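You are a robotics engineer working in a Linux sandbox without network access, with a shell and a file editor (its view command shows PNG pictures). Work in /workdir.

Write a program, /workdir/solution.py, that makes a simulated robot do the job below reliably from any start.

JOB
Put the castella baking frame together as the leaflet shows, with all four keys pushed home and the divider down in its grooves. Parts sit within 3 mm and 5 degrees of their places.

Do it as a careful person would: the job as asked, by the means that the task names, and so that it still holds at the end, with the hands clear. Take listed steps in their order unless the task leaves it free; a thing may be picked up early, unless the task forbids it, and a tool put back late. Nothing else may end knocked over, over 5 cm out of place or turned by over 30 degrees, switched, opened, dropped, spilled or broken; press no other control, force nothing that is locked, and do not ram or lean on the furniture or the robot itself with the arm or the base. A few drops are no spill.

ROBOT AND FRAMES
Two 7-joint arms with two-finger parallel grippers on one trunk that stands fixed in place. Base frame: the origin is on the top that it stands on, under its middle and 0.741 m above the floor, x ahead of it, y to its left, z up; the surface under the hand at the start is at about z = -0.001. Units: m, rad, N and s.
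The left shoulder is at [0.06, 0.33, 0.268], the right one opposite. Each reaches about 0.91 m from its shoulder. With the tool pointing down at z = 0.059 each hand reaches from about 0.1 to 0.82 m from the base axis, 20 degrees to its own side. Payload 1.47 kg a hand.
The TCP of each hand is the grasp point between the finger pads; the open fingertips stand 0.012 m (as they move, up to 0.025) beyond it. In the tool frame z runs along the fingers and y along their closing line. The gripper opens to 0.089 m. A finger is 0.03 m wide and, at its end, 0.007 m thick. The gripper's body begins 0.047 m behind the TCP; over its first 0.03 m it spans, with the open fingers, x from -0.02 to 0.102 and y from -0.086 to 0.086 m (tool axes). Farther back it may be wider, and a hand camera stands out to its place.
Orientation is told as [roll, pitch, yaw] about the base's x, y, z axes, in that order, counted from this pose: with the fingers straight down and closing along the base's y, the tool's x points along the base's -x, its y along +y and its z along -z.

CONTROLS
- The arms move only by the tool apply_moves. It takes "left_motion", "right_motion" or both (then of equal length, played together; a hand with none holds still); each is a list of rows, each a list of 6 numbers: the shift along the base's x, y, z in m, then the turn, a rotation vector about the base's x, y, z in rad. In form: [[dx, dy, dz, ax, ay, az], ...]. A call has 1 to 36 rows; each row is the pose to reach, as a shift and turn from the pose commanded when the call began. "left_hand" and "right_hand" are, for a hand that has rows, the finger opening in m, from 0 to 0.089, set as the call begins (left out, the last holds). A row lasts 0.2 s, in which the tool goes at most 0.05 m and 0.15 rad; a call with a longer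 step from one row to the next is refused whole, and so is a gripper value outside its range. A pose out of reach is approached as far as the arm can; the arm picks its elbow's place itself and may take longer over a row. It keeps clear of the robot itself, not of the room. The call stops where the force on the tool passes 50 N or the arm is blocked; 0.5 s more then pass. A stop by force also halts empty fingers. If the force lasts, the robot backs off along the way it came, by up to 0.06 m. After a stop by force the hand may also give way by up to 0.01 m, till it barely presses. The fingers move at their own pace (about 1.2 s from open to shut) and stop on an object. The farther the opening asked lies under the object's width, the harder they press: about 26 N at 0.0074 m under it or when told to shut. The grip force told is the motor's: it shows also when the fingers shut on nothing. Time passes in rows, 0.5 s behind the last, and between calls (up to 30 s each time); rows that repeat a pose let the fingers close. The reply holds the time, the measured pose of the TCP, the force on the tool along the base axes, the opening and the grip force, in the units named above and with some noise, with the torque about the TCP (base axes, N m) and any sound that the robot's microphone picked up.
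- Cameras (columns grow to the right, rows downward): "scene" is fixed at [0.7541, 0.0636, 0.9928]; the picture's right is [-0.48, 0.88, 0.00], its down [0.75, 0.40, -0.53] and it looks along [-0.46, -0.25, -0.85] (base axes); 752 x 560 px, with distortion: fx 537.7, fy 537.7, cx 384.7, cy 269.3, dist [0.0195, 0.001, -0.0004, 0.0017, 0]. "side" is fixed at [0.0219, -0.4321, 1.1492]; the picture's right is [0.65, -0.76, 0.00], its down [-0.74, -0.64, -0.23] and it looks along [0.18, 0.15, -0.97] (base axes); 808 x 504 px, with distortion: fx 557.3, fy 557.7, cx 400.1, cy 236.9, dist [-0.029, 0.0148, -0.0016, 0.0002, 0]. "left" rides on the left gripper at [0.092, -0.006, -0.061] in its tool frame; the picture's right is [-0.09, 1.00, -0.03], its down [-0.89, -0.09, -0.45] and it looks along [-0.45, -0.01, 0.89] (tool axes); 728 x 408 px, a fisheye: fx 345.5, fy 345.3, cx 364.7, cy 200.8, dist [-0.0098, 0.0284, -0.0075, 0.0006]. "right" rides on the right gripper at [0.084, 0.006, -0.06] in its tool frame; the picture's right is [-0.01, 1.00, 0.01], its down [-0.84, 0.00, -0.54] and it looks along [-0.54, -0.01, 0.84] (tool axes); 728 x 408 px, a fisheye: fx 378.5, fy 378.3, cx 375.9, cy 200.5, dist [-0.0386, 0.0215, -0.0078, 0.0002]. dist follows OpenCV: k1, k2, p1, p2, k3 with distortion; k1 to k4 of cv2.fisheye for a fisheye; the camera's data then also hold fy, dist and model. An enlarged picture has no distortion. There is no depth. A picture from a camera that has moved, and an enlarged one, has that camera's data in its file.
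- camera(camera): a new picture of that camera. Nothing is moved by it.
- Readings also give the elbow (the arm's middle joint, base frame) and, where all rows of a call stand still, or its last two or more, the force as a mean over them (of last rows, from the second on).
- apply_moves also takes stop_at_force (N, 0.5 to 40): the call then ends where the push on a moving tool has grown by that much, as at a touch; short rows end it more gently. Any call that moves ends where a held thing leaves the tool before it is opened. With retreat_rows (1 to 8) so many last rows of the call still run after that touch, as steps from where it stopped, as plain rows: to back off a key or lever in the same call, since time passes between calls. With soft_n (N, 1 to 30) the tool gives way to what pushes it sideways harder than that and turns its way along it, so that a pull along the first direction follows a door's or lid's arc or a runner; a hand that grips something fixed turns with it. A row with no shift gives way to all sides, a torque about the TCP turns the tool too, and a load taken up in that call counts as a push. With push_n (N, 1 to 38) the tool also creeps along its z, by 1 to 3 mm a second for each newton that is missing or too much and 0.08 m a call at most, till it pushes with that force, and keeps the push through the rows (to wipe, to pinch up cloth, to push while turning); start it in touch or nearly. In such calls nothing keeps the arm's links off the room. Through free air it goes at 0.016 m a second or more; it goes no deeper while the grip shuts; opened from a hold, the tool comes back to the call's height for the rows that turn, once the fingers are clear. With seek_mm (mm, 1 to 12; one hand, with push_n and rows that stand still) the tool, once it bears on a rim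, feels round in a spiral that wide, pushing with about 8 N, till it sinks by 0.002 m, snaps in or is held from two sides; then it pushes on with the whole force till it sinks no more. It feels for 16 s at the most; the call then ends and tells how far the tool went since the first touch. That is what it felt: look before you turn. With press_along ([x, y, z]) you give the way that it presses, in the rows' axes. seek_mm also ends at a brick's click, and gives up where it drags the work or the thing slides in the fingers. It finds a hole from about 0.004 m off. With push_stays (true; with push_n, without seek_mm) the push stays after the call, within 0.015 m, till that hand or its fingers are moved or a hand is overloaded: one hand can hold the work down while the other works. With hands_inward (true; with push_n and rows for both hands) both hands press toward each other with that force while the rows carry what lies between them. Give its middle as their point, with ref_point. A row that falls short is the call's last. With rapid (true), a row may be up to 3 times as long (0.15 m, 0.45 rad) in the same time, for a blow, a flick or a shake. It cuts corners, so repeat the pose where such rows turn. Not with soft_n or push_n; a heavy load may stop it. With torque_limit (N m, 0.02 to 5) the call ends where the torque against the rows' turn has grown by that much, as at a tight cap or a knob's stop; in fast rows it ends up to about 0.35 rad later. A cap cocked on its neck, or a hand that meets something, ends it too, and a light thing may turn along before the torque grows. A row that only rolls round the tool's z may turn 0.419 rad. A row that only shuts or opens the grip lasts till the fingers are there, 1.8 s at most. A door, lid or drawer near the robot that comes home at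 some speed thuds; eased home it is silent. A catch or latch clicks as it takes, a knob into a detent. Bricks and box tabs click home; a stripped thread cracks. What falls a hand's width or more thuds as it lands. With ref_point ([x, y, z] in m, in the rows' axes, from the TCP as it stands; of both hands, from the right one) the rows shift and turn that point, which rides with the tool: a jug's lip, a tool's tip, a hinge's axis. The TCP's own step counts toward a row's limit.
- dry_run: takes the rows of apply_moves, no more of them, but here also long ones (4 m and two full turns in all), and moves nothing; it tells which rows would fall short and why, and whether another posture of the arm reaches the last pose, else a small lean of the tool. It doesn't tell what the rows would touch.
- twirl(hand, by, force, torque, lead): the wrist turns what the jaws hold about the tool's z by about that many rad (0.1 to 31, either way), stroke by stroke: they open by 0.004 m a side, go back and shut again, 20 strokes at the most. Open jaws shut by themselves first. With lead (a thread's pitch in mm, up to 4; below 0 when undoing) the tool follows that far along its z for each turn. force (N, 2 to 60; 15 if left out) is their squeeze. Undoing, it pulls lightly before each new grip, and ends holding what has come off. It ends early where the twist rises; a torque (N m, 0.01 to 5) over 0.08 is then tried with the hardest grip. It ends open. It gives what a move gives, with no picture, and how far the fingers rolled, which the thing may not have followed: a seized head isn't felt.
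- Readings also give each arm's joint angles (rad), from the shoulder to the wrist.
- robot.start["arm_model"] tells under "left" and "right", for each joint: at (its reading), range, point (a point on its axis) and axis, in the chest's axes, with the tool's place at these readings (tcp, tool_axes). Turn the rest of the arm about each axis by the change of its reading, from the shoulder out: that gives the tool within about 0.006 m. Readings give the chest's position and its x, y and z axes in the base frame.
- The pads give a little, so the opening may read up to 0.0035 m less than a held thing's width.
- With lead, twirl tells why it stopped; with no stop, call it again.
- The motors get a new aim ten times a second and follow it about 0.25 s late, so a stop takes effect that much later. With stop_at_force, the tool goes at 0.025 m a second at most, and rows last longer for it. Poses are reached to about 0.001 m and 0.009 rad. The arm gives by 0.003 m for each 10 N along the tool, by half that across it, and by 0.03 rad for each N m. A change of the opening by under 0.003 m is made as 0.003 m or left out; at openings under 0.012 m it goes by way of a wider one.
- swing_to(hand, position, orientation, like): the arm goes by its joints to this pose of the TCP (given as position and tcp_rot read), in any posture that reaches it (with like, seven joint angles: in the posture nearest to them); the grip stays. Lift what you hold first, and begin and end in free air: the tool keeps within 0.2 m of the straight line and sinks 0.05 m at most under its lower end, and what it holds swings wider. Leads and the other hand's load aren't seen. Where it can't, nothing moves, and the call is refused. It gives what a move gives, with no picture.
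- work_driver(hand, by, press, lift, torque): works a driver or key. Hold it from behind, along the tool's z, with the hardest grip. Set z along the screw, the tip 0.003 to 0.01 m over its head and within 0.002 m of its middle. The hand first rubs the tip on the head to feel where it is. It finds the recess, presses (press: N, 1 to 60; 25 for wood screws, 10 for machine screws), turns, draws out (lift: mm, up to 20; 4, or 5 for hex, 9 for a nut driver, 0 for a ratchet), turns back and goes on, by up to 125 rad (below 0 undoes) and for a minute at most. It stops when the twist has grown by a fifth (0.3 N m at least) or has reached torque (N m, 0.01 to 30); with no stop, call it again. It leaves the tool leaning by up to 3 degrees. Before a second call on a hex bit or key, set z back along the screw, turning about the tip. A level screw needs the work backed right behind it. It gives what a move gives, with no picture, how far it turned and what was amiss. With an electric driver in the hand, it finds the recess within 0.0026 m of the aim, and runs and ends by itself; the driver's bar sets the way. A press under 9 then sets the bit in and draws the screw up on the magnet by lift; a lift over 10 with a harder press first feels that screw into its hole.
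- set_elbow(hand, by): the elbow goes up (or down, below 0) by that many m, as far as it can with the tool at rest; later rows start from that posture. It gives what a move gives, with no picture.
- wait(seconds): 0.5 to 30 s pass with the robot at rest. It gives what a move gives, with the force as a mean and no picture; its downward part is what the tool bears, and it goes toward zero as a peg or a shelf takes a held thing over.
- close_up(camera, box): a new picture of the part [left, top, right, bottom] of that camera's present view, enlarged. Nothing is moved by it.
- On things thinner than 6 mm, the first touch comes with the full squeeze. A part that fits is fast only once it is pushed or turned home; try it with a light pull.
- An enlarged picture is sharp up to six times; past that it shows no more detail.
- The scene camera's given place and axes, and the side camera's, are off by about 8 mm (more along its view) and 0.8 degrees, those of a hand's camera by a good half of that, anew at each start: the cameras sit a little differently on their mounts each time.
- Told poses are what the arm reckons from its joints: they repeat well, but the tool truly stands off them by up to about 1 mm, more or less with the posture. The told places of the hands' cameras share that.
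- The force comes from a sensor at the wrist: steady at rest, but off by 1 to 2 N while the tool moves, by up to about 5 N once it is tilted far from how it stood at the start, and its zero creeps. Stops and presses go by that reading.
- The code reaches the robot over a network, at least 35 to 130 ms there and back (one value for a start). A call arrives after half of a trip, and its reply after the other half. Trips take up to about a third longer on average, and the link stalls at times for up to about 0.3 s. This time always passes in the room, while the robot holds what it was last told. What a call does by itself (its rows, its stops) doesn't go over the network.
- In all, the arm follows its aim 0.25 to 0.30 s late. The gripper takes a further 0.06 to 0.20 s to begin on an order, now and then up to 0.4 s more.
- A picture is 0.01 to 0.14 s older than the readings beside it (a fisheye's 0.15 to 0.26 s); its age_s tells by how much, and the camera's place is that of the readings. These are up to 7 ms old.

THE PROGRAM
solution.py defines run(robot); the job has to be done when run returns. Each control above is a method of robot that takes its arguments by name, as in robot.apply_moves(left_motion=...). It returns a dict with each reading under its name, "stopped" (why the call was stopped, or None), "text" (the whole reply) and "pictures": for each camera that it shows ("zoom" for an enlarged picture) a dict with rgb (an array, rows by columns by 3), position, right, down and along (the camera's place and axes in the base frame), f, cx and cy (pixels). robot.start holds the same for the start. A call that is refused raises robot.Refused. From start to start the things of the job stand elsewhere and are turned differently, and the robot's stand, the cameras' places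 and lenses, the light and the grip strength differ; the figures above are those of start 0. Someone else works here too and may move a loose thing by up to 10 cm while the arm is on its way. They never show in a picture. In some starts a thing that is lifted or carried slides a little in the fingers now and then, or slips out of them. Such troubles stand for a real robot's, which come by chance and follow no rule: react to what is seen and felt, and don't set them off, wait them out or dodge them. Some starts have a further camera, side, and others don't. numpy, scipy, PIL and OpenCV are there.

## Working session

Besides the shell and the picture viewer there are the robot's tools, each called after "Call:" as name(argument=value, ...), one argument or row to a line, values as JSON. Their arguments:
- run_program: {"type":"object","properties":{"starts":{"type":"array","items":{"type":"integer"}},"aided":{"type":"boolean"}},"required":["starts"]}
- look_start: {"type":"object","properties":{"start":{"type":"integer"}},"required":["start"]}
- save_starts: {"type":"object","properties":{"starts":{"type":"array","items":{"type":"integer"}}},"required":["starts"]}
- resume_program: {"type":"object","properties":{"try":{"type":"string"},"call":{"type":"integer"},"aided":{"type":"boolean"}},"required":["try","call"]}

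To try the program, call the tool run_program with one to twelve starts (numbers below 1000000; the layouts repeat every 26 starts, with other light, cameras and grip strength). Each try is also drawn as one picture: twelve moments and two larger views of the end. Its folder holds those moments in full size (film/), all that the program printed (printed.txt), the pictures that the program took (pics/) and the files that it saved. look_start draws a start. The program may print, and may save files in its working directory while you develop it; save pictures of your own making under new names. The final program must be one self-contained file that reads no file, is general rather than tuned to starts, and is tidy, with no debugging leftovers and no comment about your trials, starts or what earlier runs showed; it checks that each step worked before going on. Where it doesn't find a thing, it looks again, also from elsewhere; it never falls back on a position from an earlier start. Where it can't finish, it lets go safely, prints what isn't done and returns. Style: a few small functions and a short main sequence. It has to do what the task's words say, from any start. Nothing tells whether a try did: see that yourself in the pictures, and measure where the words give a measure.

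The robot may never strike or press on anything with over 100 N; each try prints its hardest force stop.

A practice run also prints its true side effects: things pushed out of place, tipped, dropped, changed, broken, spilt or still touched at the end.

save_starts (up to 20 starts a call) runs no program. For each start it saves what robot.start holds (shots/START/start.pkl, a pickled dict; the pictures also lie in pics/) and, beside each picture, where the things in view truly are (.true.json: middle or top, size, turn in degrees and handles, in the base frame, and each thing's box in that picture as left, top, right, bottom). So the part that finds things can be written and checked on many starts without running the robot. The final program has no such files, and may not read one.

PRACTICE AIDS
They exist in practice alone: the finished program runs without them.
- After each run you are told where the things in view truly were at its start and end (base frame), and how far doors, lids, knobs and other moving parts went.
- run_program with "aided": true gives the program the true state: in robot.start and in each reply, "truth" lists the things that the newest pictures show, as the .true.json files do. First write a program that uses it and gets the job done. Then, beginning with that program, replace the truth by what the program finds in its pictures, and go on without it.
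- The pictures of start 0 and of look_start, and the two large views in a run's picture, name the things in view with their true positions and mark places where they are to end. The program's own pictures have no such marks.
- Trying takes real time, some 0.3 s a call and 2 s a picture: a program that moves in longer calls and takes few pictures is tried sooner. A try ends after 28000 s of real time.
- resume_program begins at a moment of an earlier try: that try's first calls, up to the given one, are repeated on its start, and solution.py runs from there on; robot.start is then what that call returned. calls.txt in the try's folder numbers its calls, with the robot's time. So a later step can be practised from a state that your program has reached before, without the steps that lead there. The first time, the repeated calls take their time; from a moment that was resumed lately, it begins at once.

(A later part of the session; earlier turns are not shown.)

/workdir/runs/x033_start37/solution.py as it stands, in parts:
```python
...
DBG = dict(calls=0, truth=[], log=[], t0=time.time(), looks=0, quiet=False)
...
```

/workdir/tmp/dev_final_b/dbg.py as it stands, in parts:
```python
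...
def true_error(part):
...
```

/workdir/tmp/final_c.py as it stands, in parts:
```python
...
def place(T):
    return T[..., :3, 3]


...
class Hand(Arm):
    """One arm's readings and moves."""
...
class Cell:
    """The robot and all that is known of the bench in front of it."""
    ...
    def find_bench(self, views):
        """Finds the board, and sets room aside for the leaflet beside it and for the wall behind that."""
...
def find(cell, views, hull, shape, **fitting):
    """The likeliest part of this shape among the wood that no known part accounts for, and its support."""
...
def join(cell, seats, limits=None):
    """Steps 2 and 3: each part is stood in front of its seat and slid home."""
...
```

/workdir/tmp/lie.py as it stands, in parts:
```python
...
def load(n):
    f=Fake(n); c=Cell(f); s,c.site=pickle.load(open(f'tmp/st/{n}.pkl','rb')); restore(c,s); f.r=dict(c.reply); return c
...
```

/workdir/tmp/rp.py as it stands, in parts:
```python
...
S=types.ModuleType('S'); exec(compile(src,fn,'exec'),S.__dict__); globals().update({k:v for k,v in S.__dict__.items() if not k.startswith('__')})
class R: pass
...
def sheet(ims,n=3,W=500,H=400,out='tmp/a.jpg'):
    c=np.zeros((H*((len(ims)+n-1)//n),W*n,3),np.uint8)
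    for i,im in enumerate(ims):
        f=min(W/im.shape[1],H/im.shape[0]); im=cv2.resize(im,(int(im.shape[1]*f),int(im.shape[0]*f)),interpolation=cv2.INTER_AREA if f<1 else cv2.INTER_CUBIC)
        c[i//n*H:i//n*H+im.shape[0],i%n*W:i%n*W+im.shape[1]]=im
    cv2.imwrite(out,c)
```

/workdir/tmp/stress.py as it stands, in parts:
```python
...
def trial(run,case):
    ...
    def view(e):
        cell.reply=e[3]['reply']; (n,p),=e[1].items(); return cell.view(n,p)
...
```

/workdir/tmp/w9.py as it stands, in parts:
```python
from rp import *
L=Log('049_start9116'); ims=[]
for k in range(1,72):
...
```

Call:
save_starts(
  starts=[11060,11061,11062,11063,11064,11065,11066,11067,11068,11069,11070,11071,11072,11073,11074,11075,11076,11077,11078,11079],
)

```text
shots/11060: start.pkl, pics/000_scene.true.json, pics/000_right.true.json, pics/000_left.true.json, pics/000_side.true.json
shots/11061: start.pkl, pics/000_scene.true.json, pics/000_right.true.json, pics/000_left.true.json, pics/000_side.true.json
shots/11062: start.pkl, pics/000_scene.true.json, pics/000_right.true.json, pics/000_left.true.json, pics/000_side.true.json
shots/11063: start.pkl, pics/000_scene.true.json, pics/000_right.true.json, pics/000_left.true.json, pics/000_side.true.json
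shots/11064: start.pkl, pics/000_scene.true.json, pics/000_right.true.json, pics/000_left.true.json, pics/000_side.true.json
shots/11065: start.pkl, pics/000_scene.true.json, pics/000_right.true.json, pics/000_left.true.json, pics/000_side.true.json
shots/11066: start.pkl, pics/000_scene.true.json, pics/000_right.true.json, pics/000_left.true.json, pics/000_side.true.json
shots/11067: start.pkl, pics/000_scene.true.json, pics/000_right.true.json, pics/000_left.true.json, pics/000_side.true.json
shots/11068: start.pkl, pics/000_scene.true.json, pics/000_right.true.json, pics/000_left.true.json, pics/000_side.true.json
shots/11069: start.pkl, pics/000_scene.true.json, pics/000_right.true.json, pics/000_left.true.json, pics/000_side.true.json
shots/11070: start.pkl, pics/000_scene.true.json, pics/000_right.true.json, pics/000_left.true.json, pics/000_side.true.json
shots/11071: start.pkl, pics/000_scene.true.json, pics/000_right.true.json, pics/000_left.true.json, pics/000_side.true.json
shots/11072: start.pkl, pics/000_scene.true.json, pics/000_right.true.json, pics/000_left.true.json, pics/000_side.true.json
shots/11073: start.pkl, pics/000_scene.true.json, pics/000_right.true.json, pics/000_left.true.json, pics/000_side.true.json
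shots/11074: start.pkl, pics/000_scene.true.json, pics/000_right.true.json, pics/000_left.true.json, pics/000_side.true.json
shots/11075: start.pkl, pics/000_scene.true.json, pics/000_right.true.json, pics/000_left.true.json, pics/000_side.true.json
shots/11076: start.pkl, pics/000_scene.true.json, pics/000_right.true.json, pics/000_left.true.json, pics/000_side.true.json
shots/11077: start.pkl, pics/000_scene.true.json, pics/000_right.true.json, pics/000_left.true.json, pics/000_side.true.json
shots/11078: start.pkl, pics/000_scene.true.json, pics/000_right.true.json, pics/000_left.true.json, pics/000_side.true.json
shots/11079: start.pkl, pics/000_scene.true.json, pics/000_right.true.json, pics/000_left.true.json, pics/000_side.true.json
```

```bash
cd /workdir; cat tmp/stress.txt | sed 's/049_start//'
```

```text
9116 plain 10 worst 1.3 yaw 6 doubts 0 board 14
9116 bright 10 worst 1.5 yaw 7 doubts 0 board 12
9116 dark 10 worst 1.3 yaw 6 doubts 0 board 13
9116 warm 10 worst 1.3 yaw 6 doubts 0 board 18
9116 cool 10 worst 1.3 yaw 6 doubts 0 board 13
9116 brightcool 10 worst 1.4 yaw 6 doubts 0 board 12
9116 brightwarm 10 worst 1.4 yaw 6 doubts 0 board 12
9116 blur 10 worst 1.4 yaw 6 doubts 0 board 14
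29 plain 10 worst 1.2 yaw 1 doubts 0 board 14
29 bright 10 worst 1.2 yaw 0 doubts 0 board 14
29 dark 10 worst 1.2 yaw 0 doubts 1 board 12
29 warm 10 worst 1.2 yaw 0 doubts 0 board 13
29 cool FAIL a long side is nowhere to be seen doubts 1 board 56
29 brightcool 10 worst 1.2 yaw 0 doubts 0 board 14
29 brightwarm 10 worst 1.3 yaw 0 doubts 0 board 12
29 blur 10 worst 1.2 yaw 1 doubts 0 board 11
36 plain 10 worst 1.0 yaw 3 doubts 0 board 8
36 bright FAIL no long side is in sight doubts 0 board 7
36 dark 10 worst 1.1 yaw 2 doubts 0 board 7
36 warm 10 worst 1.1 yaw 2 doubts 0 board 8
36 cool 10 worst 1.0 yaw 3 doubts 0 board 12
36 brightcool 10 worst 1.0 yaw 3 doubts 0 board 12
36 brightwarm FAIL no long side is in sight doubts 0 board 7
36 blur FAIL a long side is nowhere to be seen doubts 1 board 7
48 plain 10 worst 1.5 yaw 3 doubts 0 board 6
48 bright FAIL a long side is nowhere to be seen doubts 1 board 18
48 dark 10 worst 1.5 yaw 3 doubts 0 board 5
48 warm 10 worst 1.5 yaw 3 doubts 0 board 11
48 cool 10 worst 1.5 yaw 3 doubts 0 board 4
48 brightcool FAIL a key holder is nowhere to be seen doubts 1 board 13
48 brightwarm FAIL a key holder is nowhere to be seen doubts 1 board 17
48 blur 10 worst 1.5 yaw 4 doubts 0 board 7
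58 plain 10 worst 1.2 yaw 9 doubts 0 board 10
58 bright 10 worst 1.3 yaw 13 doubts 0 board 9
58 dark 10 worst 1.2 yaw 7 doubts 0 board 9
58 warm 10 worst 1.2 yaw 9 doubts 0 board 9
58 cool 10 worst 2.0 yaw 9 doubts 0 board 7
58 brightcool 10 worst 1.4 yaw 13 doubts 0 board 8
58 brightwarm 10 worst 1.0 yaw 6 doubts 0 board 10
58 blur 10 worst 1.4 yaw 10 doubts 0 board 9
219 plain 10 worst 0.8 yaw 3 doubts 0 board 7
219 bright 10 worst 1.0 yaw 3 doubts 0 board 7
219 dark 10 worst 0.8 yaw 2 doubts 1 board 9
219 warm 10 worst 0.8 yaw 3 doubts 0 board 5
219 cool 10 worst 0.8 yaw 3 doubts 0 board 6
219 brightcool 10 worst 0.9 yaw 2 doubts 0 board 8
219 brightwarm 10 worst 1.0 yaw 3 doubts 0 board 8
219 blur 10 worst 0.9 yaw 2 doubts 0 board 6
```

```bash
cd /workdir && export PYTHONPATH=$PYTHONPATH:tmp OMP_NUM_THREADS=1; cat > tmp/cams.py <<'E'
from rp import *
S.Hand.leave_wall=lambda s:None
try: rows=pickle.load(open('tmp/cams.pkl','rb'))
except Exception: rows={}
for f in glob.glob('shots/*/start.pkl'):
    n=int(f.split('/')[1])
    if (n,'left') in rows: continue
    r=R(); r.start=pickle.load(open(f,'rb')); c=Cell(r); V={k:c.view(k,p) for k,p in r.start['pictures'].items()}
    try: c.find_bench(list(V.values()))
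    except Setback as e: print(n,e); continue
    for k,v in V.items():
        g=v.lens['rgb'][...,1].astype(np.float32); b1,b2=cv2.GaussianBlur(g,(0,0),.8),cv2.GaussianBlur(g,(0,0),2)
        gr=lambda a:np.percentile(np.hypot(cv2.Sobel(a,5,1,0),cv2.Sobel(a,5,0,1)),99.5)
        rows[n,k]=np.r_[v.camera.tint if v.camera.tint is not None else [np.nan]*3,gr(b1)/gr(b2),np.median(abs(g-b1)/(b1+8))*100]
pickle.dump(rows,open('tmp/cams.pkl','wb'))
K=[k for k in rows if k[1] in('left','right') and np.isfinite(rows[k][0])]; A=np.array([rows[k] for k in K]); print(len(K),len(rows), 'no side:',len({k[0] for k in rows})-sum(k[1]=='side' for k in rows))
for j,name in enumerate('rg gb level sharp noise'.split()):
    o=np.argsort(A[:,j]); f=lambda I:' '.join(f'{K[i][0]}{K[i][1][0]}:{A[i,j]:.2f}' for i in I); print(name,f(o[:4]),'| %.2f |'%np.median(A[:,j]),f(o[-4:]))
for n in (29,36,48): print(n,[rows.get((n,k)) for k in('left','right')])
E
timeout 570 python3 tmp/cams.py
```

```text
346 692 no side: 0
rg 36l:-0.25 7017l:-0.25 7832l:-0.25 7013l:-0.23 | -0.10 | 5r:0.02 11078r:0.02 7833r:0.06 11009r:0.07
gb 11019r:0.06 7800r:0.06 36l:0.06 11003l:0.09 | 0.21 | 7848l:0.32 11007r:0.33 0l:0.34 11061l:0.34
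level 7811r:4.20 7018r:4.26 62r:4.28 128l:4.30 | 4.72 | 28r:5.04 7006r:5.07 4l:5.12 4r:5.14
sharp 7r:1.44 136r:1.44 7012r:1.45 11004r:1.47 | 1.72 | 5r:1.98 11055r:1.99 102r:2.00 7018r:2.04
noise 11004r:0.25 28r:0.26 11030r:0.30 7800l:0.36 | 0.71 | 128l:1.38 11006l:1.39 128r:1.40 62r:1.46
29 [None, None]
36 [array([-0.25,  0.06,  4.72,  1.75,  0.7 ], dtype=float32), array([-0.08,  0.19,  4.77,  1.76,  0.57], dtype=float32)]
48 [None, None]
```

```bash
cd /workdir && export PYTHONPATH=$PYTHONPATH:tmp OMP_NUM_THREADS=1; cat > tmp/w13.py <<'E'
import sys; args=sys.argv[1:]; sys.argv=sys.argv[:1]
from stress import *
ims=[]
for a in args:
    run,case=a.split(':'); keep={}
    def find_(cell,views,hull,shape,**k):
        r=find(cell,views,hull,shape,**k); keep.update(views=views,hull=hull); print('  ',shape.name,place(r[0].T),'%.2f'%r[1],true_error(r[0]),'scale %.3f'%cell.scale); return r
    S.find=find_; trial('049_start'+run,case); c=DBG['cell']; print('  board',place(c.board),c.board_half,{n:k.tint for n,k in c.cameras.items()})
    for v in [keep['views'][i] for i in (2,7,10,11)]: ims.extend([v.lens['rgb'][...,::-1].copy(),np.dstack([v.wood*255,v.wood*255*(1-v.redwood),v.wood*255]).astype(np.uint8)])
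sheet(ims,8,200,130)
E
python3 tmp/w13.py 29:cool 36:blur 36:brightwarm 48:brightcool 48:bright | sed 's/, dtype=float32//g;s/array//g'
```

```text
   long side [0.35 0.21 0.04] 0.88 [-0.4  0.3  0.3 -0.3  0. ] scale 0.973
   long side [ 0.43 -0.17  0.05] 0.33 [  77.5 -371.3    6.6    4.7    0. ] scale 0.973
   long side [ 0.42 -0.17  0.04] 0.29 [  61.9 -373.4    0.3    4.2    0. ] scale 0.973
049_start29 cool FAIL a long side is nowhere to be seen doubts 1 board 56
  board [0.32 0.17 0.01] [0.43 0.17] {'scene': ([-0.21,  0.13,  4.62]), 'right': ([-0.24, -0.05,  4.7 ]), 'left': ([-0.32,  0.1 ,  4.73]), 'side': ([-0.21,  0.12,  4.19])}
   long side [ 0.84 -0.16  0.04] 0.59 [ 4.4 -0.9 -5.7 -0.1  0. ] scale 1.026
049_start36 blur FAIL no long side is in sight doubts 0 board 7
  board [ 0.51 -0.07  0.01] [0.43 0.18] {'scene': ([-0.2 ,  0.21,  4.63]), 'right': ([-0.08,  0.19,  4.77]), 'left': ([-0.26,  0.07,  4.72]), 'side': ([-0.11,  0.17,  4.68])}
   long side [ 0.5  -0.21  0.04] 0.44 [ 3.9 -5.1  0.8  1.   0. ] scale 1.004
049_start36 brightwarm FAIL no long side is in sight doubts 0 board 7
  board [ 0.51 -0.07  0.01] [0.43 0.18] {'scene': ([-0.11,  0.32,  5.15]), 'right': ([0.01, 0.3 , 5.16]), 'left': ([-0.17,  0.17,  5.15]), 'side': ([-0.03,  0.27,  5.15])}
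   long side [0.41 0.32 0.05] 0.78 [ 1.3 -0.2  0.  -0.4  0. ] scale 1.003
   long side [ 0.4  -0.04  0.05] 0.70 [-0.5 -0.8  0.  -0.6  0. ] scale 1.003
   key holder [ 0.37 -0.34  0.03] 0.30 [ 0.5  5.1  0.5 -3.4  0. ] scale 1.002
   key holder [ 0.42 -0.2   0.05] 0.26 [ 49.6 140.1  15.5  24.9   0. ] scale 1.002
049_start48 brightcool FAIL a key holder is nowhere to be seen doubts 1 board 13
  board [ 0.35 -0.01  0.01] [0.45 0.17] {'scene': ([-0.13,  0.12,  5.17]), 'right': ([-0.21,  0.05,  5.15]), 'left': ([-0.08,  0.16,  5.18]), 'side': ([-0.19,  0.26,  5.16])}
   long side [0.41 0.32 0.05] 0.74 [ 1.8 -1.3  1.  -0.4  0. ] scale 1.003
   long side [ 0.4  -0.04  0.05] 0.58 [-1.8 -1.7  1.  -0.6  0. ] scale 1.003
   long side [ 0.4  -0.04  0.05] 0.58 [-1.7 -1.6  1.  -0.6  0. ] scale 1.003
049_start48 bright FAIL a long side is nowhere to be seen doubts 1 board 18
  board [ 0.35 -0.    0.01] [0.44 0.17] {'scene': ([-0.04,  0.22,  5.35]), 'right': ([-0.14,  0.14,  5.24]), 'left': ([0.  , 0.26, 5.31]), 'side': ([-0.11,  0.36,  5.26])}
```

View /workdir/tmp/a.jpg

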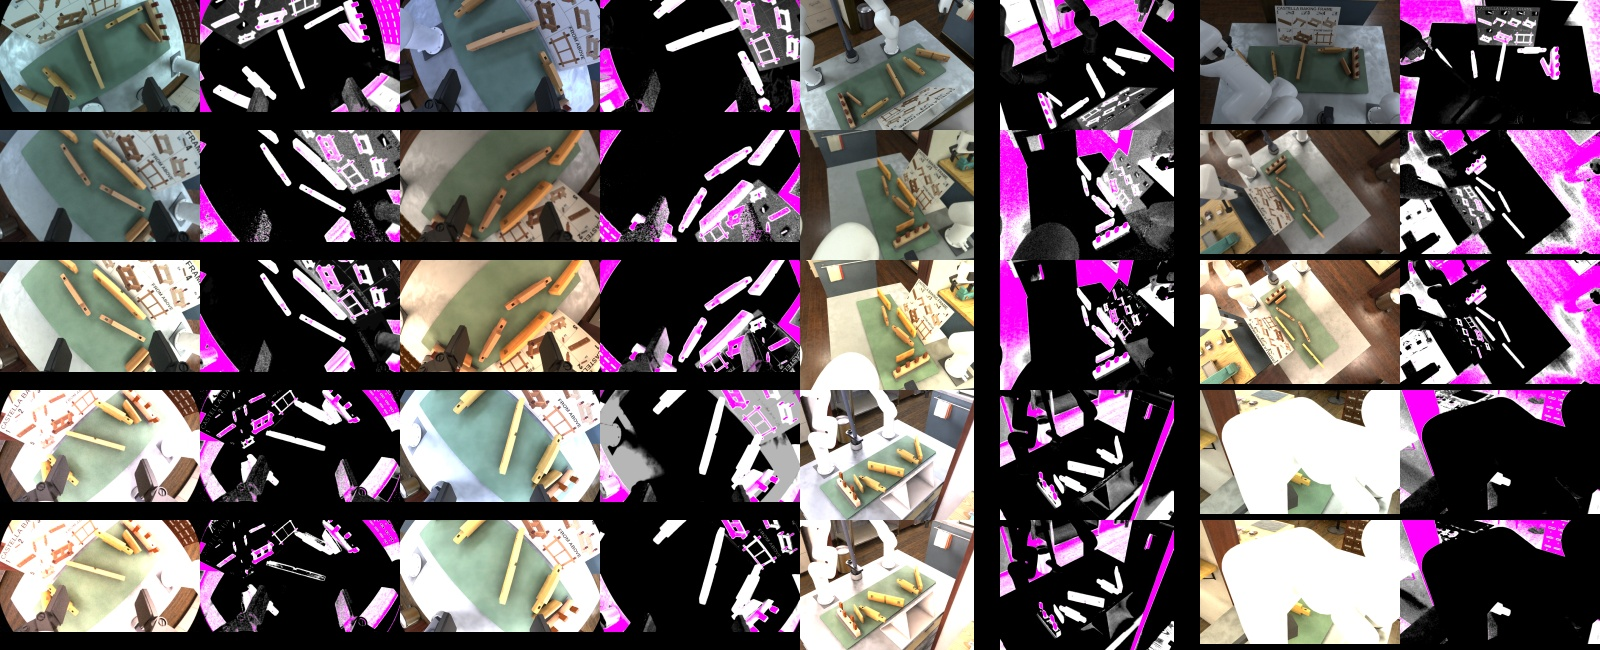

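```bash
cd /workdir && ls dev tmp | head -100 && cat dev/final.sh && diff <(cat tmp/final_c.py) solution.py && echo same
```

```text
dev:
build.sh
dbg.py
final.sh
p1_geometry.py
p2_views.py
p3_robot.py
p4_vision.py
p5_handling.py
p6_assembly.py
res.py
x1.py
x10.py
x11.py
x12.py
x13.py
x2.py
x3.py
x4.py
x5.py
x6.py
x7.py
x8.py
x9.py
x_base.py

tmp:
__pycache__
a.jpg
a.png
all.sh
allc.sh
b.jpg
b0.py
b1.py
bd.py
bd0.pkl
bd1.pkl
bd2.py
bd3.py
bd4.py
cal0.pkl
cal1.pkl
cal11.pkl
cal13.pkl
cal20.pkl
cal23.pkl
cal3.pkl
cal6.pkl
cal7.pkl
cal9.pkl
cams.pkl
cams.py
chk.py
col.py
cont.py
dev_before_tidy
dev_final_b
draw.py
drop.py
dry.py
e.py
ed.py
expo.py
f1.txt
f2.txt
fake.py
falls.pkl
falls.py
falls2.py
falls3.py
fell.py
final.py
final_a.py
final_b.py
final_c.py
first.py
first2.py
g1.txt
g2.txt
gr.py
k1.py
k2.py
k3.py
keys.py
l219.pkl
lay.png
lay.py
lay2.png
leaf.py
lie.py
m.py
m0.jpg
m12.jpg
m18.jpg
m24.jpg
m6.jpg
measure.py
mem.py
mont.py
#!/bin/bash
# the finished program: no notes, no development wrapper
cd /workdir; cat dev/p[0-9]_*.py | grep -v -E '^from p[0-9]_|^ *(note|record)\(|# debug$' > ${1:-solution.py}
python -m py_compile ${1:-solution.py} && grep -n -E 'note|record|debug|truth|true_error|traceback|DBG' ${1:-solution.py}; wc -l ${1:-solution.py}; rm -rf __pycache__
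same
```

```bash
cd /workdir && cat tmp/m.py && grep -n "pale" -B12 -A12 dev/p2_views.py
```

```text
"""deviation of the true end poses (mm, degrees) from the seats, seen from either long side"""
import numpy as np
def check(name,length,sides,ends,div,keys):
    s=length/266; S,E,D,K=(np.array(v,float) for v in (sides,ends,[div],keys)); P=np.vstack([S,E,D,K]); worst=0
    mid=S[:,:3].mean(0); x=np.r_[(E[0]-E[1])[:2],0]; x/=np.linalg.norm(x)
    x=x*2*200+sum((k[:3]-mid)*[1,1,0]*np.sign((k[:3]-mid)@x) for k in K); x/=np.linalg.norm(x)
    L=(P[:,:3]-mid)@np.array([x,np.cross([0,0,1],x),[0,0,1]]).T
    off=L-np.sign(L+1e-9)*s*np.array([(0,64.34,0)]*2+[(100,0,0)]*2+[(0,0,0)]+[(100,84.34,16.3)]*4)
    rel=max(np.linalg.norm(off-off[k],axis=1).max() for k in (0,1))
    yaw=np.degrees(np.arctan2(x[1],x[0])); turn=abs((P[:,3]-yaw+90)%180-90).max()
    facing=set(np.round(np.cos(np.radians(K[:,3]-yaw))*np.sign(L[5:,1]))), set(np.round(np.cos(np.radians(S[:,3]-yaw))*np.sign(L[:2,1])))
    print(name,'about the middle %.1f mm, from either side %.1f mm, turn %.1f deg'%(np.linalg.norm(off,axis=1).max(),rel,turn),'corners',len({tuple(np.sign(l[:2])) for l in L[5:]}),'keys/sides facing',[[int(v) for v in f] for f in facing])
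if __name__=='__main__':
    check(5200,259,[(401,96,45,174),(386,-29,45,-6)],[(490,23,45,174),(297,44,45,-6)],(394,34,45,-7),[(306,126,61,-6),(499,105,61,-6),(481,-59,61,173),(287,-38,61,174)])
    check(5201,252,[(421,-24,45,-92),(544,-29,45,88)],[(486,68,45,88),(479,-121,45,88)],(483,-26,45,-92),[(567,65,61,-93),(560,-124,61,-92),(399,-118,61,88),(406,72,61,88)])
    check(5202,251,[(390,-1,35,-77),(509,25,35,102)],[(470,-80,35,-77),(430,104,35,102)],(450,11,35,-78),[(508,121,51,-77),(392,-98,51,102),(548,-63,51,-78),(351,87,51,103)])
    check(5203,259,[(350,156,40,-175),(362,31,40,5)],[(453,103,40,6),(259,85,40,-175)],(356,93,40,6),[(444,185,56,6),(267,2,56,-175),(461,20,56,-175),(251,167,56,5)])
    check(5204,266,[(416,47,40,-79),(543,71,40,101)],[(499,-38,40,101),(461,158,40,-79)],(481,59,40,-79),[(545,173,56,-79),(415,-55,56,100),(378,142,56,100),(582,-22,56,-80)])
    check(5205,249,[(373,-5,34,-75),(489,26,34,105)],[(454,-79,34,105),(407,101,34,105)],(430,11,34,-75),[(377,-99,50,104),(531,-59,50,-76),(484,121,50,-75),(330,81,50,105)])
    check(5206,269,[(366,143,40,-165),(399,17,40,15)],[(480,105,40,-165),(285,54,40,14)],(383,79,40,-165),[(306,-29,57,-165),(502,22,57,-165),(263,137,57,14),(458,188,57,15)])
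    check(5207,250,[(379,-106,36,-103),(497,-134,36,77)],[(416,-211,36,-103),(460,-29,36,-103)],(439,-121,36,-103),[(494,-229,52,-104),(538,-47,52,-104),(338,-193,52,77),(382,-10,52,77)])
    check(5208,280,[(431,-41,41,-97),(566,-57,41,83)],[(511,55,41,-97),(486,-153,41,83)],(498,-49,41,83),[(600,44,58,-97),(575,-164,58,-97),(397,-143,58,83),(422,66,58,83)])
    check(5209,260,[(418,23,45,-77),(542,53,45,103)],[(457,133,45,-76),(502,-57,45,-76)],(481,38,45,-76),[(538,153,62,-77),(421,-77,62,103),(376,113,62,104),(583,-38,62,-77)])
72-        seen, eye = self.project(points)[1], place(self.T)
73-        rays = points[seen] - eye
74-        seen[seen] = first_hit(eye, unit(rays), np.concatenate([self.screens, solid])) > norm(rays, axis=1) - MM
75-        return seen
76-
77-    def mark_wood(self, board_points):
78-        """Rates each pixel from 0 to 1 as wood, and as the keys' dark red wood, by its tone against the board's."""
79-        if self.camera.tint is None and (seen := self.sees(board_points)).mean() > 0.2:
80-            tones = sample(self.tone, self.project(board_points[seen])[0])
81-            self.camera.tint = np.median(tones[tones[:, 0] < np.percentile(tones[:, 0], 30) + 0.08], 0)
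82-        tint = self.neutral() + [-0.1, 0.21, -0.5] if self.camera.tint is None else self.camera.tint
83-        tone = self.tone - tint
84:        # Overexposed wood loses its red and keeps only a pale yellow.
85:        pale = (self.rgb[..., 0] > 245) * (tone[..., 1] + min(tint[1], 0.09)).clip(0)
86:        self.wood = np.clip((tone @ [1, 0.45, 0] + 1.5 * pale - 0.09) / 0.14, 0, 1).astype(np.float32)
87-        self.redwood = np.clip((tone @ [1, -0.3, -0.2] - 0.42) / 0.2, 0, 1).astype(np.float32) * self.wood
88-
89-    @functools.cached_property
90-    def hidden(self):
91-        """The pixels that the robot covers."""
92-        rays = self.rays(8)
93-        hidden = np.isfinite(first_hit(place(self.T), rays.reshape(-1, 3), grown(self.screens, MM)))
94-        return cv2.resize(hidden.reshape(rays.shape[:2]).astype(np.float32), self.size)
95-
96-    @property
97-    def maybe_wood(self):
98-        return np.maximum(self.wood, self.hidden)
99-
100-    def neutral(self):
101-        """The tone of the brighter grey things in the picture."""
102-        tone = self.tone
103:        pale = tone[(norm(tone[..., :2] - [0.03, 0.05], axis=2) < 0.2) & (self.rgb.max(2) < 250)]
104:        blue = pale @ [0, -1, 1]
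105:        return np.median(pale[blue >= np.percentile(blue, 75)], 0) if len(pale) else np.array([0, 0, 5.0])
106-
107-    def green(self):
108-        """The pixels of the board's colour; overexposed ones have no colour to go by."""
109-        redder, yellower, _ = np.moveaxis(cv2.GaussianBlur(self.tone, (0, 0), 1.5) - self.neutral(), -1, 0)
110-        return (yellower - 2 * redder > 0.2) & (redder < -0.02) & (yellower > -0.02) & (self.rgb[..., 0] < 235)
111-
112-
113-def sample(image, pixels):
114-    """The image's values at the nearest pixels."""
115-    column, row = np.moveaxis(np.rint(pixels).astype(int), -1, 0)
116-    return image[row.clip(0, image.shape[0] - 1), column.clip(0, image.shape[1] - 1)]
117-
--
129-    count, labels = cv2.connectedComponents(cv2.dilate(mask, np.ones((13, 13))))
130-    if count < 2:
131-        raise Setback("the board is not in sight")
132-    cells = np.argwhere((labels == np.bincount(labels[mask > 0]).argmax()) & (mask > 0))
133-    points = grid[tuple(cells[::3].T)]
134-    frames = pose(turn=Z * np.radians(np.arange(0, 180, 0.5))[:, None])
135-    spans = np.percentile(apply(inv(frames), points), [0.5, 99.5], axis=1)
136-    best = np.argmin(spans[1, :, 1] - spans[0, :, 1])
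137-    return frames[best] @ pose(spans[:, best].mean(0)), np.ptp(spans[:, best, :2], axis=0) / 2 / 0.99
138-
139-
140-def print_beside(board, views):
141:    """How much black print on a pale ground the pictures show along the board's +y edge; no one of them decides it."""
142-    along, up, deep = np.random.default_rng(0).uniform(0, 1, (3, 3000))
143-    points = apply(board, np.c_[0.36 * along - 0.18, 0.185 + 0.11 * up + 0.05 * deep, 0.03 + 0.19 * up])
144-    inked, looks = 0, 1
145-    for view in views:
146-        grey = np.log(view.rgb[..., 1] + 8)
147:        pale = cv2.blur(grey, (21, 21)) > np.median(grey)
148:        ink = pale & (cv2.morphologyEx(grey, cv2.MORPH_BLACKHAT, np.ones((9, 9))) > 0.25)
149-        marks = sample(ink, view.project(points[view.sees(points)])[0])
150-        inked, looks = inked + min(marks.sum(), 0.15 * len(marks)), looks + len(marks)
151-    return inked / looks
```

```bash
cd /workdir && dev/final.sh; grep -nE '.{121,}' solution.py; cp solution.py tmp/final_d.py; diff tmp/final_c.py solution.py
```

```text
1987 solution.py
354,355c354,358
<         tone = self.tone - (self.neutral() + [-0.1, 0.21, -0.5] if self.camera.tint is None else self.camera.tint)
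<         self.wood = np.clip((tone @ [1, 0.45, 0] - 0.09) / 0.14, 0, 1).astype(np.float32)
---
>         tint = self.neutral() + [-0.1, 0.21, -0.5] if self.camera.tint is None else self.camera.tint
>         tone = self.tone - tint
>         # Overexposed wood loses its red and keeps only a pale yellow.
>         pale = (self.rgb[..., 0] > 245) * (tone[..., 1] + min(tint[1], 0.09)).clip(0)
>         self.wood = np.clip((tone @ [1, 0.45, 0] + 1.5 * pale - 0.09) / 0.14, 0, 1).astype(np.float32)
```

Call:
run_program(
  starts=[9123,7006,11019,11009,11006,11004],
)

```text
start 9123: the program ran to its end; ended at 596 s after 333 calls; force stops 0; side effects: none; picture: runs/056_start9123/film.png
truly, at the start (base frame, m): long frame side middle [0.395, -0.069, 0.043], turned -134.0 degrees; short frame end middle [0.416, -0.287, 0.043], turned -81.0 degrees; long frame side middle [0.369, 0.333, 0.043], turned 141.0 degrees; loaf divider middle [0.445, -0.322, 0.043], turned -80.0 degrees; frame key middle [0.555, -0.372, 0.058], turned 102.0 degrees; frame key middle [0.492, -0.388, 0.058], turned 104.0 degrees; short frame end middle [0.395, 0.178, 0.043], turned 47.0 degrees; frame key middle [0.429, -0.403, 0.058], turned 104.0 degrees; frame key middle [0.366, -0.419, 0.058], turned 104.0 degrees; green prep board middle [0.376, -0.054, -0.001], turned -80.0 degrees; leaflet middle [0.651, -0.003, 0.126], turned -80.0 degrees; key holder middle [0.464, -0.395, 0.031], turned 104.0 degrees
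truly, at the end (base frame, m): long frame side middle [0.396, -0.077, 0.043], turned 10.0 degrees; short frame end middle [0.489, 0.011, 0.043], turned 10.0 degrees; long frame side middle [0.372, 0.06, 0.043], turned -170.0 degrees; loaf divider middle [0.384, -0.008, 0.043], turned 10.0 degrees; frame key middle [0.294, -0.117, 0.06], turned -170.0 degrees; frame key middle [0.473, 0.1, 0.06], turned 10.0 degrees; short frame end middle [0.278, -0.027, 0.043], turned 10.0 degrees; frame key middle [0.505, -0.079, 0.06], turned -170.0 degrees; frame key middle [0.263, 0.063, 0.06], turned 10.0 degrees
The frame is together.

start 7006: the program ran to its end; ended at 572 s after 312 calls; force stops 0; side effects: none; picture: runs/056_start7006/film.png
truly, at the start (base frame, m): long frame side middle [0.517, -0.022, 0.045], turned 15.0 degrees; short frame end middle [0.313, -0.042, 0.045], turned -160.0 degrees; long frame side middle [0.788, -0.057, 0.045], turned -74.0 degrees; loaf divider middle [0.263, -0.024, 0.045], turned 21.0 degrees; frame key middle [0.223, -0.142, 0.059], turned 26.0 degrees; frame key middle [0.198, -0.091, 0.059], turned 26.0 degrees; short frame end middle [0.677, 0.026, 0.045], turned -18.0 degrees; frame key middle [0.174, -0.04, 0.059], turned 26.0 degrees; frame key middle [0.149, 0.011, 0.059], turned 26.0 degrees; leaflet middle [0.558, -0.259, 0.133], turned -172.0 degrees; key holder middle [0.188, -0.069, 0.034], turned 26.0 degrees; green prep board middle [0.518, 0.018, 0.006], turned -172.0 degrees
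truly, at the end (base frame, m): long frame side middle [0.398, 0.002, 0.045], turned -82.0 degrees; short frame end middle [0.471, -0.082, 0.045], turned 98.0 degrees; long frame side middle [0.518, 0.018, 0.045], turned 98.0 degrees; loaf divider middle [0.458, 0.01, 0.045], turned 98.0 degrees; frame key middle [0.524, 0.114, 0.06], turned -82.0 degrees; frame key middle [0.55, -0.071, 0.06], turned -82.0 degrees; short frame end middle [0.445, 0.103, 0.045], turned -82.0 degrees; frame key middle [0.392, -0.093, 0.06], turned 98.0 degrees; frame key middle [0.366, 0.092, 0.06], turned 98.0 degrees; leaflet middle [0.558, -0.259, 0.133], turned -172.0 degrees; open biscuit bag middle [0.326, -0.674, 0.121], turned -64.0 degrees; bag sealer power button middle [0.589, -0.658, 0.14], slid to -0.0 (shut 0.0, open 0.004)
truly, parts that move: bag sealer power button slides from 0 (shut) to 4 (open) mm: -0 at the start, -0 to -0 on the way, -0 at the end
The frame is together.

start 11019: the program ran to its end; ended at 542 s after 311 calls; force stops 0; side effects: none; picture: runs/056_start11019/film.png
truly, at the start (base frame, m): long frame side middle [0.425, -0.036, 0.042], turned -53.0 degrees; short frame end middle [0.299, -0.104, 0.042], turned -30.0 degrees; long frame side middle [0.847, -0.072, 0.042], turned -6.0 degrees; loaf divider middle [0.237, -0.056, 0.042], turned 9.0 degrees; frame key middle [0.138, -0.153, 0.057], turned -11.0 degrees; frame key middle [0.151, -0.09, 0.057], turned -16.0 degrees; short frame end middle [0.647, 0.012, 0.042], turned 176.0 degrees; frame key middle [0.163, -0.027, 0.057], turned -11.0 degrees; frame key middle [0.175, 0.036, 0.057], turned -11.0 degrees; leaflet middle [0.542, -0.28, 0.125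], turned -173.0 degrees; green prep board middle [0.508, -0.002, -0.001], turned -173.0 degrees; key holder middle [0.156, -0.062, 0.03], turned -11.0 degrees
truly, at the end (base frame, m): long frame side middle [0.457, 0.086, 0.042], turned -172.0 degrees; short frame end middle [0.571, 0.034, 0.042], turned 8.0 degrees; long frame side middle [0.476, -0.05, 0.042], turned 8.0 degrees; loaf divider middle [0.467, 0.017, 0.042], turned -172.0 degrees; frame key middle [0.584, -0.055, 0.059], turned -172.0 degrees; frame key middle [0.349, 0.092, 0.059], turned 8.0 degrees; short frame end middle [0.362, 0.003, 0.042], turned -172.0 degrees; frame key middle [0.559, 0.123, 0.059], turned 8.0 degrees; frame key middle [0.374, -0.086, 0.059], turned -172.0 degrees; leaflet middle [0.542, -0.28, 0.125], turned -173.0 degrees; open biscuit bag middle [0.284, -0.665, 0.113], turned -98.0 degrees; bag sealer power button middle [0.565, -0.681, 0.133], slid to -0.0 (shut 0.0, open 0.004)
truly, parts that move: bag sealer power button slides from 0 (shut) to 4 (open) mm: -0 at the start, -0 to -0 on the way, -0 at the end
The frame is together.

start 11009: the program ran to its end; ended at 707 s after 371 calls; force stops 0; side effects: none; picture: runs/056_start11009/film.png
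truly, at the start (base frame, m): long frame side middle [0.62, -0.166, 0.042], turned -114.0 degrees; short frame end middle [0.32, -0.124, 0.042], turned 3.0 degrees; long frame side middle [0.852, -0.242, 0.042], turned 97.0 degrees; loaf divider middle [0.272, -0.139, 0.042], turned -8.0 degrees; frame key middle [0.17, -0.199, 0.057], turned -10.0 degrees; frame key middle [0.164, -0.14, 0.057], turned -12.0 degrees; short frame end middle [0.573, -0.184, 0.042], turned -23.0 degrees; frame key middle [0.177, -0.08, 0.057], turned -12.0 degrees; frame key middle [0.19, -0.019, 0.057], turned -12.0 degrees; open biscuit bag middle [0.154, -0.748, 0.116], turned 93.0 degrees; bag sealer power button middle [0.383, -0.81, 0.134], slid to -0.0 (shut 0.0, open 0.004); open biscuit bag middle [0.14, -0.848, 0.116], turned -103.0 degrees; bag sealer arm middle [0.385, -0.946, 0.253], turned to -0.0 degrees (shut 0.0, open 24.0); green prep board middle [0.531, -0.146, 0.0], turned 170.0 degrees; key holder middle [0.169, -0.113, 0.031], turned -12.0 degrees; leaflet middle [0.48, -0.421, 0.127], turned 170.0 degrees
truly, at the end (base frame, m): long frame side middle [0.413, -0.08, 0.042], turned -100.0 degrees; short frame end middle [0.461, -0.191, 0.042], turned 80.0 degrees; long frame side middle [0.543, -0.102, 0.042], turned 80.0 degrees; loaf divider middle [0.479, -0.091, 0.042], turned 80.0 degrees; frame key middle [0.546, -0.205, 0.059], turned -102.0 degrees; frame key middle [0.582, -0.006, 0.059], turned -100.0 degrees; short frame end middle [0.496, 0.009, 0.042], turned -100.0 degrees; frame key middle [0.375, -0.177, 0.059], turned 80.0 degrees; frame key middle [0.411, 0.023, 0.059], turned 80.0 degrees; leaflet middle [0.48, -0.421, 0.127], turned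 170.0 degrees; open biscuit bag middle [0.154, -0.748, 0.116], turned 93.0 degrees; bag sealer power button middle [0.383, -0.81, 0.134], slid to -0.0 (shut 0.0, open 0.004)
truly, parts that move: bag sealer power button slides from 0 (shut) to 4 (open) mm: -0 at the start, -0 to -0 on the way, -0 at the end; bag sealer arm turns from 0 (shut) to 24 (open) degrees: -0 at the start, -0 to -0 on the way, -0 at the end; packing bench first top drawer slides from 0 (shut) to 328 (open) mm: 0 at the start, 0 to 0 on the way, 0 at the end
Setback: the right hand finds too few places to look from.
Setback: a short end slipped out of the right hand.
The frame is together.

start 11006: the program ran to its end; ended at 749 s after 401 calls; force stops 0; side effects: none; picture: runs/056_start11006/film.png
truly, at the start (base frame, m): long frame side middle [0.505, -0.176, 0.041], turned 171.0 degrees; short frame end middle [0.361, -0.087, 0.041], turned -21.0 degrees; long frame side middle [0.883, -0.167, 0.041], turned -167.0 degrees; loaf divider middle [0.291, -0.074, 0.041], turned 173.0 degrees; frame key middle [0.187, -0.155, 0.056], turned -24.0 degrees; frame key middle [0.201, -0.1, 0.056], turned -13.0 degrees; short frame end middle [0.598, -0.097, 0.041], turned 85.0 degrees; frame key middle [0.194, -0.04, 0.056], turned -14.0 degrees; frame key middle [0.209, 0.022, 0.056], turned -10.0 degrees; leaflet middle [0.519, -0.361, 0.124], turned 173.0 degrees; key holder middle [0.185, -0.074, 0.029], turned -14.0 degrees; green prep board middle [0.555, -0.083, -0.002], turned 173.0 degrees
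truly, at the end (base frame, m): long frame side middle [0.433, -0.038, 0.041], turned -98.0 degrees; short frame end middle [0.514, 0.057, 0.041], turned 82.0 degrees; long frame side middle [0.568, -0.056, 0.041], turned 82.0 degrees; loaf divider middle [0.501, -0.047, 0.041], turned 83.0 degrees; frame key middle [0.603, 0.046, 0.058], turned -98.0 degrees; frame key middle [0.575, -0.163, 0.058], turned -98.0 degrees; short frame end middle [0.486, -0.151, 0.041], turned 83.0 degrees; frame key middle [0.426, 0.069, 0.058], turned 82.0 degrees; frame key middle [0.398, -0.14, 0.058], turned 82.0 degrees; leaflet middle [0.519, -0.361, 0.124], turned 173.0 degrees; open biscuit bag middle [0.191, -0.69, 0.113], turned -128.0 degrees; bag sealer power button middle [0.443, -0.754, 0.132], slid to -0.0 (shut 0.0, open 0.004)
truly, parts that move: bag sealer power button slides from 0 (shut) to 4 (open) mm: -0 at the start, -0 to -0 on the way, -0 at the end
Setback: a long side slipped out of the left hand.
Setback: the key has been moved.
The frame is together.

start 11004: the program ran to its end; ended at 730 s after 387 calls; force stops 0; side effects: none; picture: runs/056_start11004/film.png
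truly, at the start (base frame, m): long frame side middle [0.474, 0.322, 0.04], turned -174.0 degrees; short frame end middle [0.55, 0.232, 0.04], turned 135.0 degrees; long frame side middle [0.144, 0.158, 0.04], turned -125.0 degrees; loaf divider middle [0.705, 0.264, 0.04], turned 15.0 degrees; frame key middle [0.752, 0.39, 0.055], turned -171.0 degrees; frame key middle [0.762, 0.33, 0.055], turned -171.0 degrees; short frame end middle [0.326, 0.129, 0.04], turned 125.0 degrees; frame key middle [0.772, 0.27, 0.055], turned -171.0 degrees; frame key middle [0.781, 0.209, 0.055], turned -176.0 degrees; leaflet middle [0.385, 0.448, 0.125], turned 15.0 degrees; green prep board middle [0.458, 0.178, -0.001], turned 15.0 degrees; bag sealer power button middle [0.306, 0.841, 0.133], slid to -0.0 (shut 0.0, open 0.004)
truly, at the end (base frame, m): long frame side middle [0.488, 0.071, 0.04], turned 15.0 degrees; short frame end middle [0.568, 0.16, 0.04], turned -165.0 degrees; long frame side middle [0.455, 0.197, 0.04], turned -165.0 degrees; loaf divider middle [0.472, 0.134, 0.04], turned 15.0 degrees; frame key middle [0.59, 0.077, 0.057], turned -166.0 degrees; frame key middle [0.546, 0.243, 0.057], turned 15.0 degrees; short frame end middle [0.373, 0.109, 0.04], turned 15.0 degrees; frame key middle [0.352, 0.192, 0.057], turned 14.0 degrees; frame key middle [0.395, 0.026, 0.057], turned -166.0 degrees; leaflet middle [0.385, 0.448, 0.125], turned 15.0 degrees; key holder middle [0.766, 0.303, 0.029], turned -171.0 degrees
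truly, parts that move: bag sealer power button slides from 0 (shut) to 4 (open) mm: -0 at the start, -0 to -0 on the way, -0 at the end
Setback: a short end slipped out of the left hand.
Setback: a divider slipped out of the left hand.
The frame is together.
```

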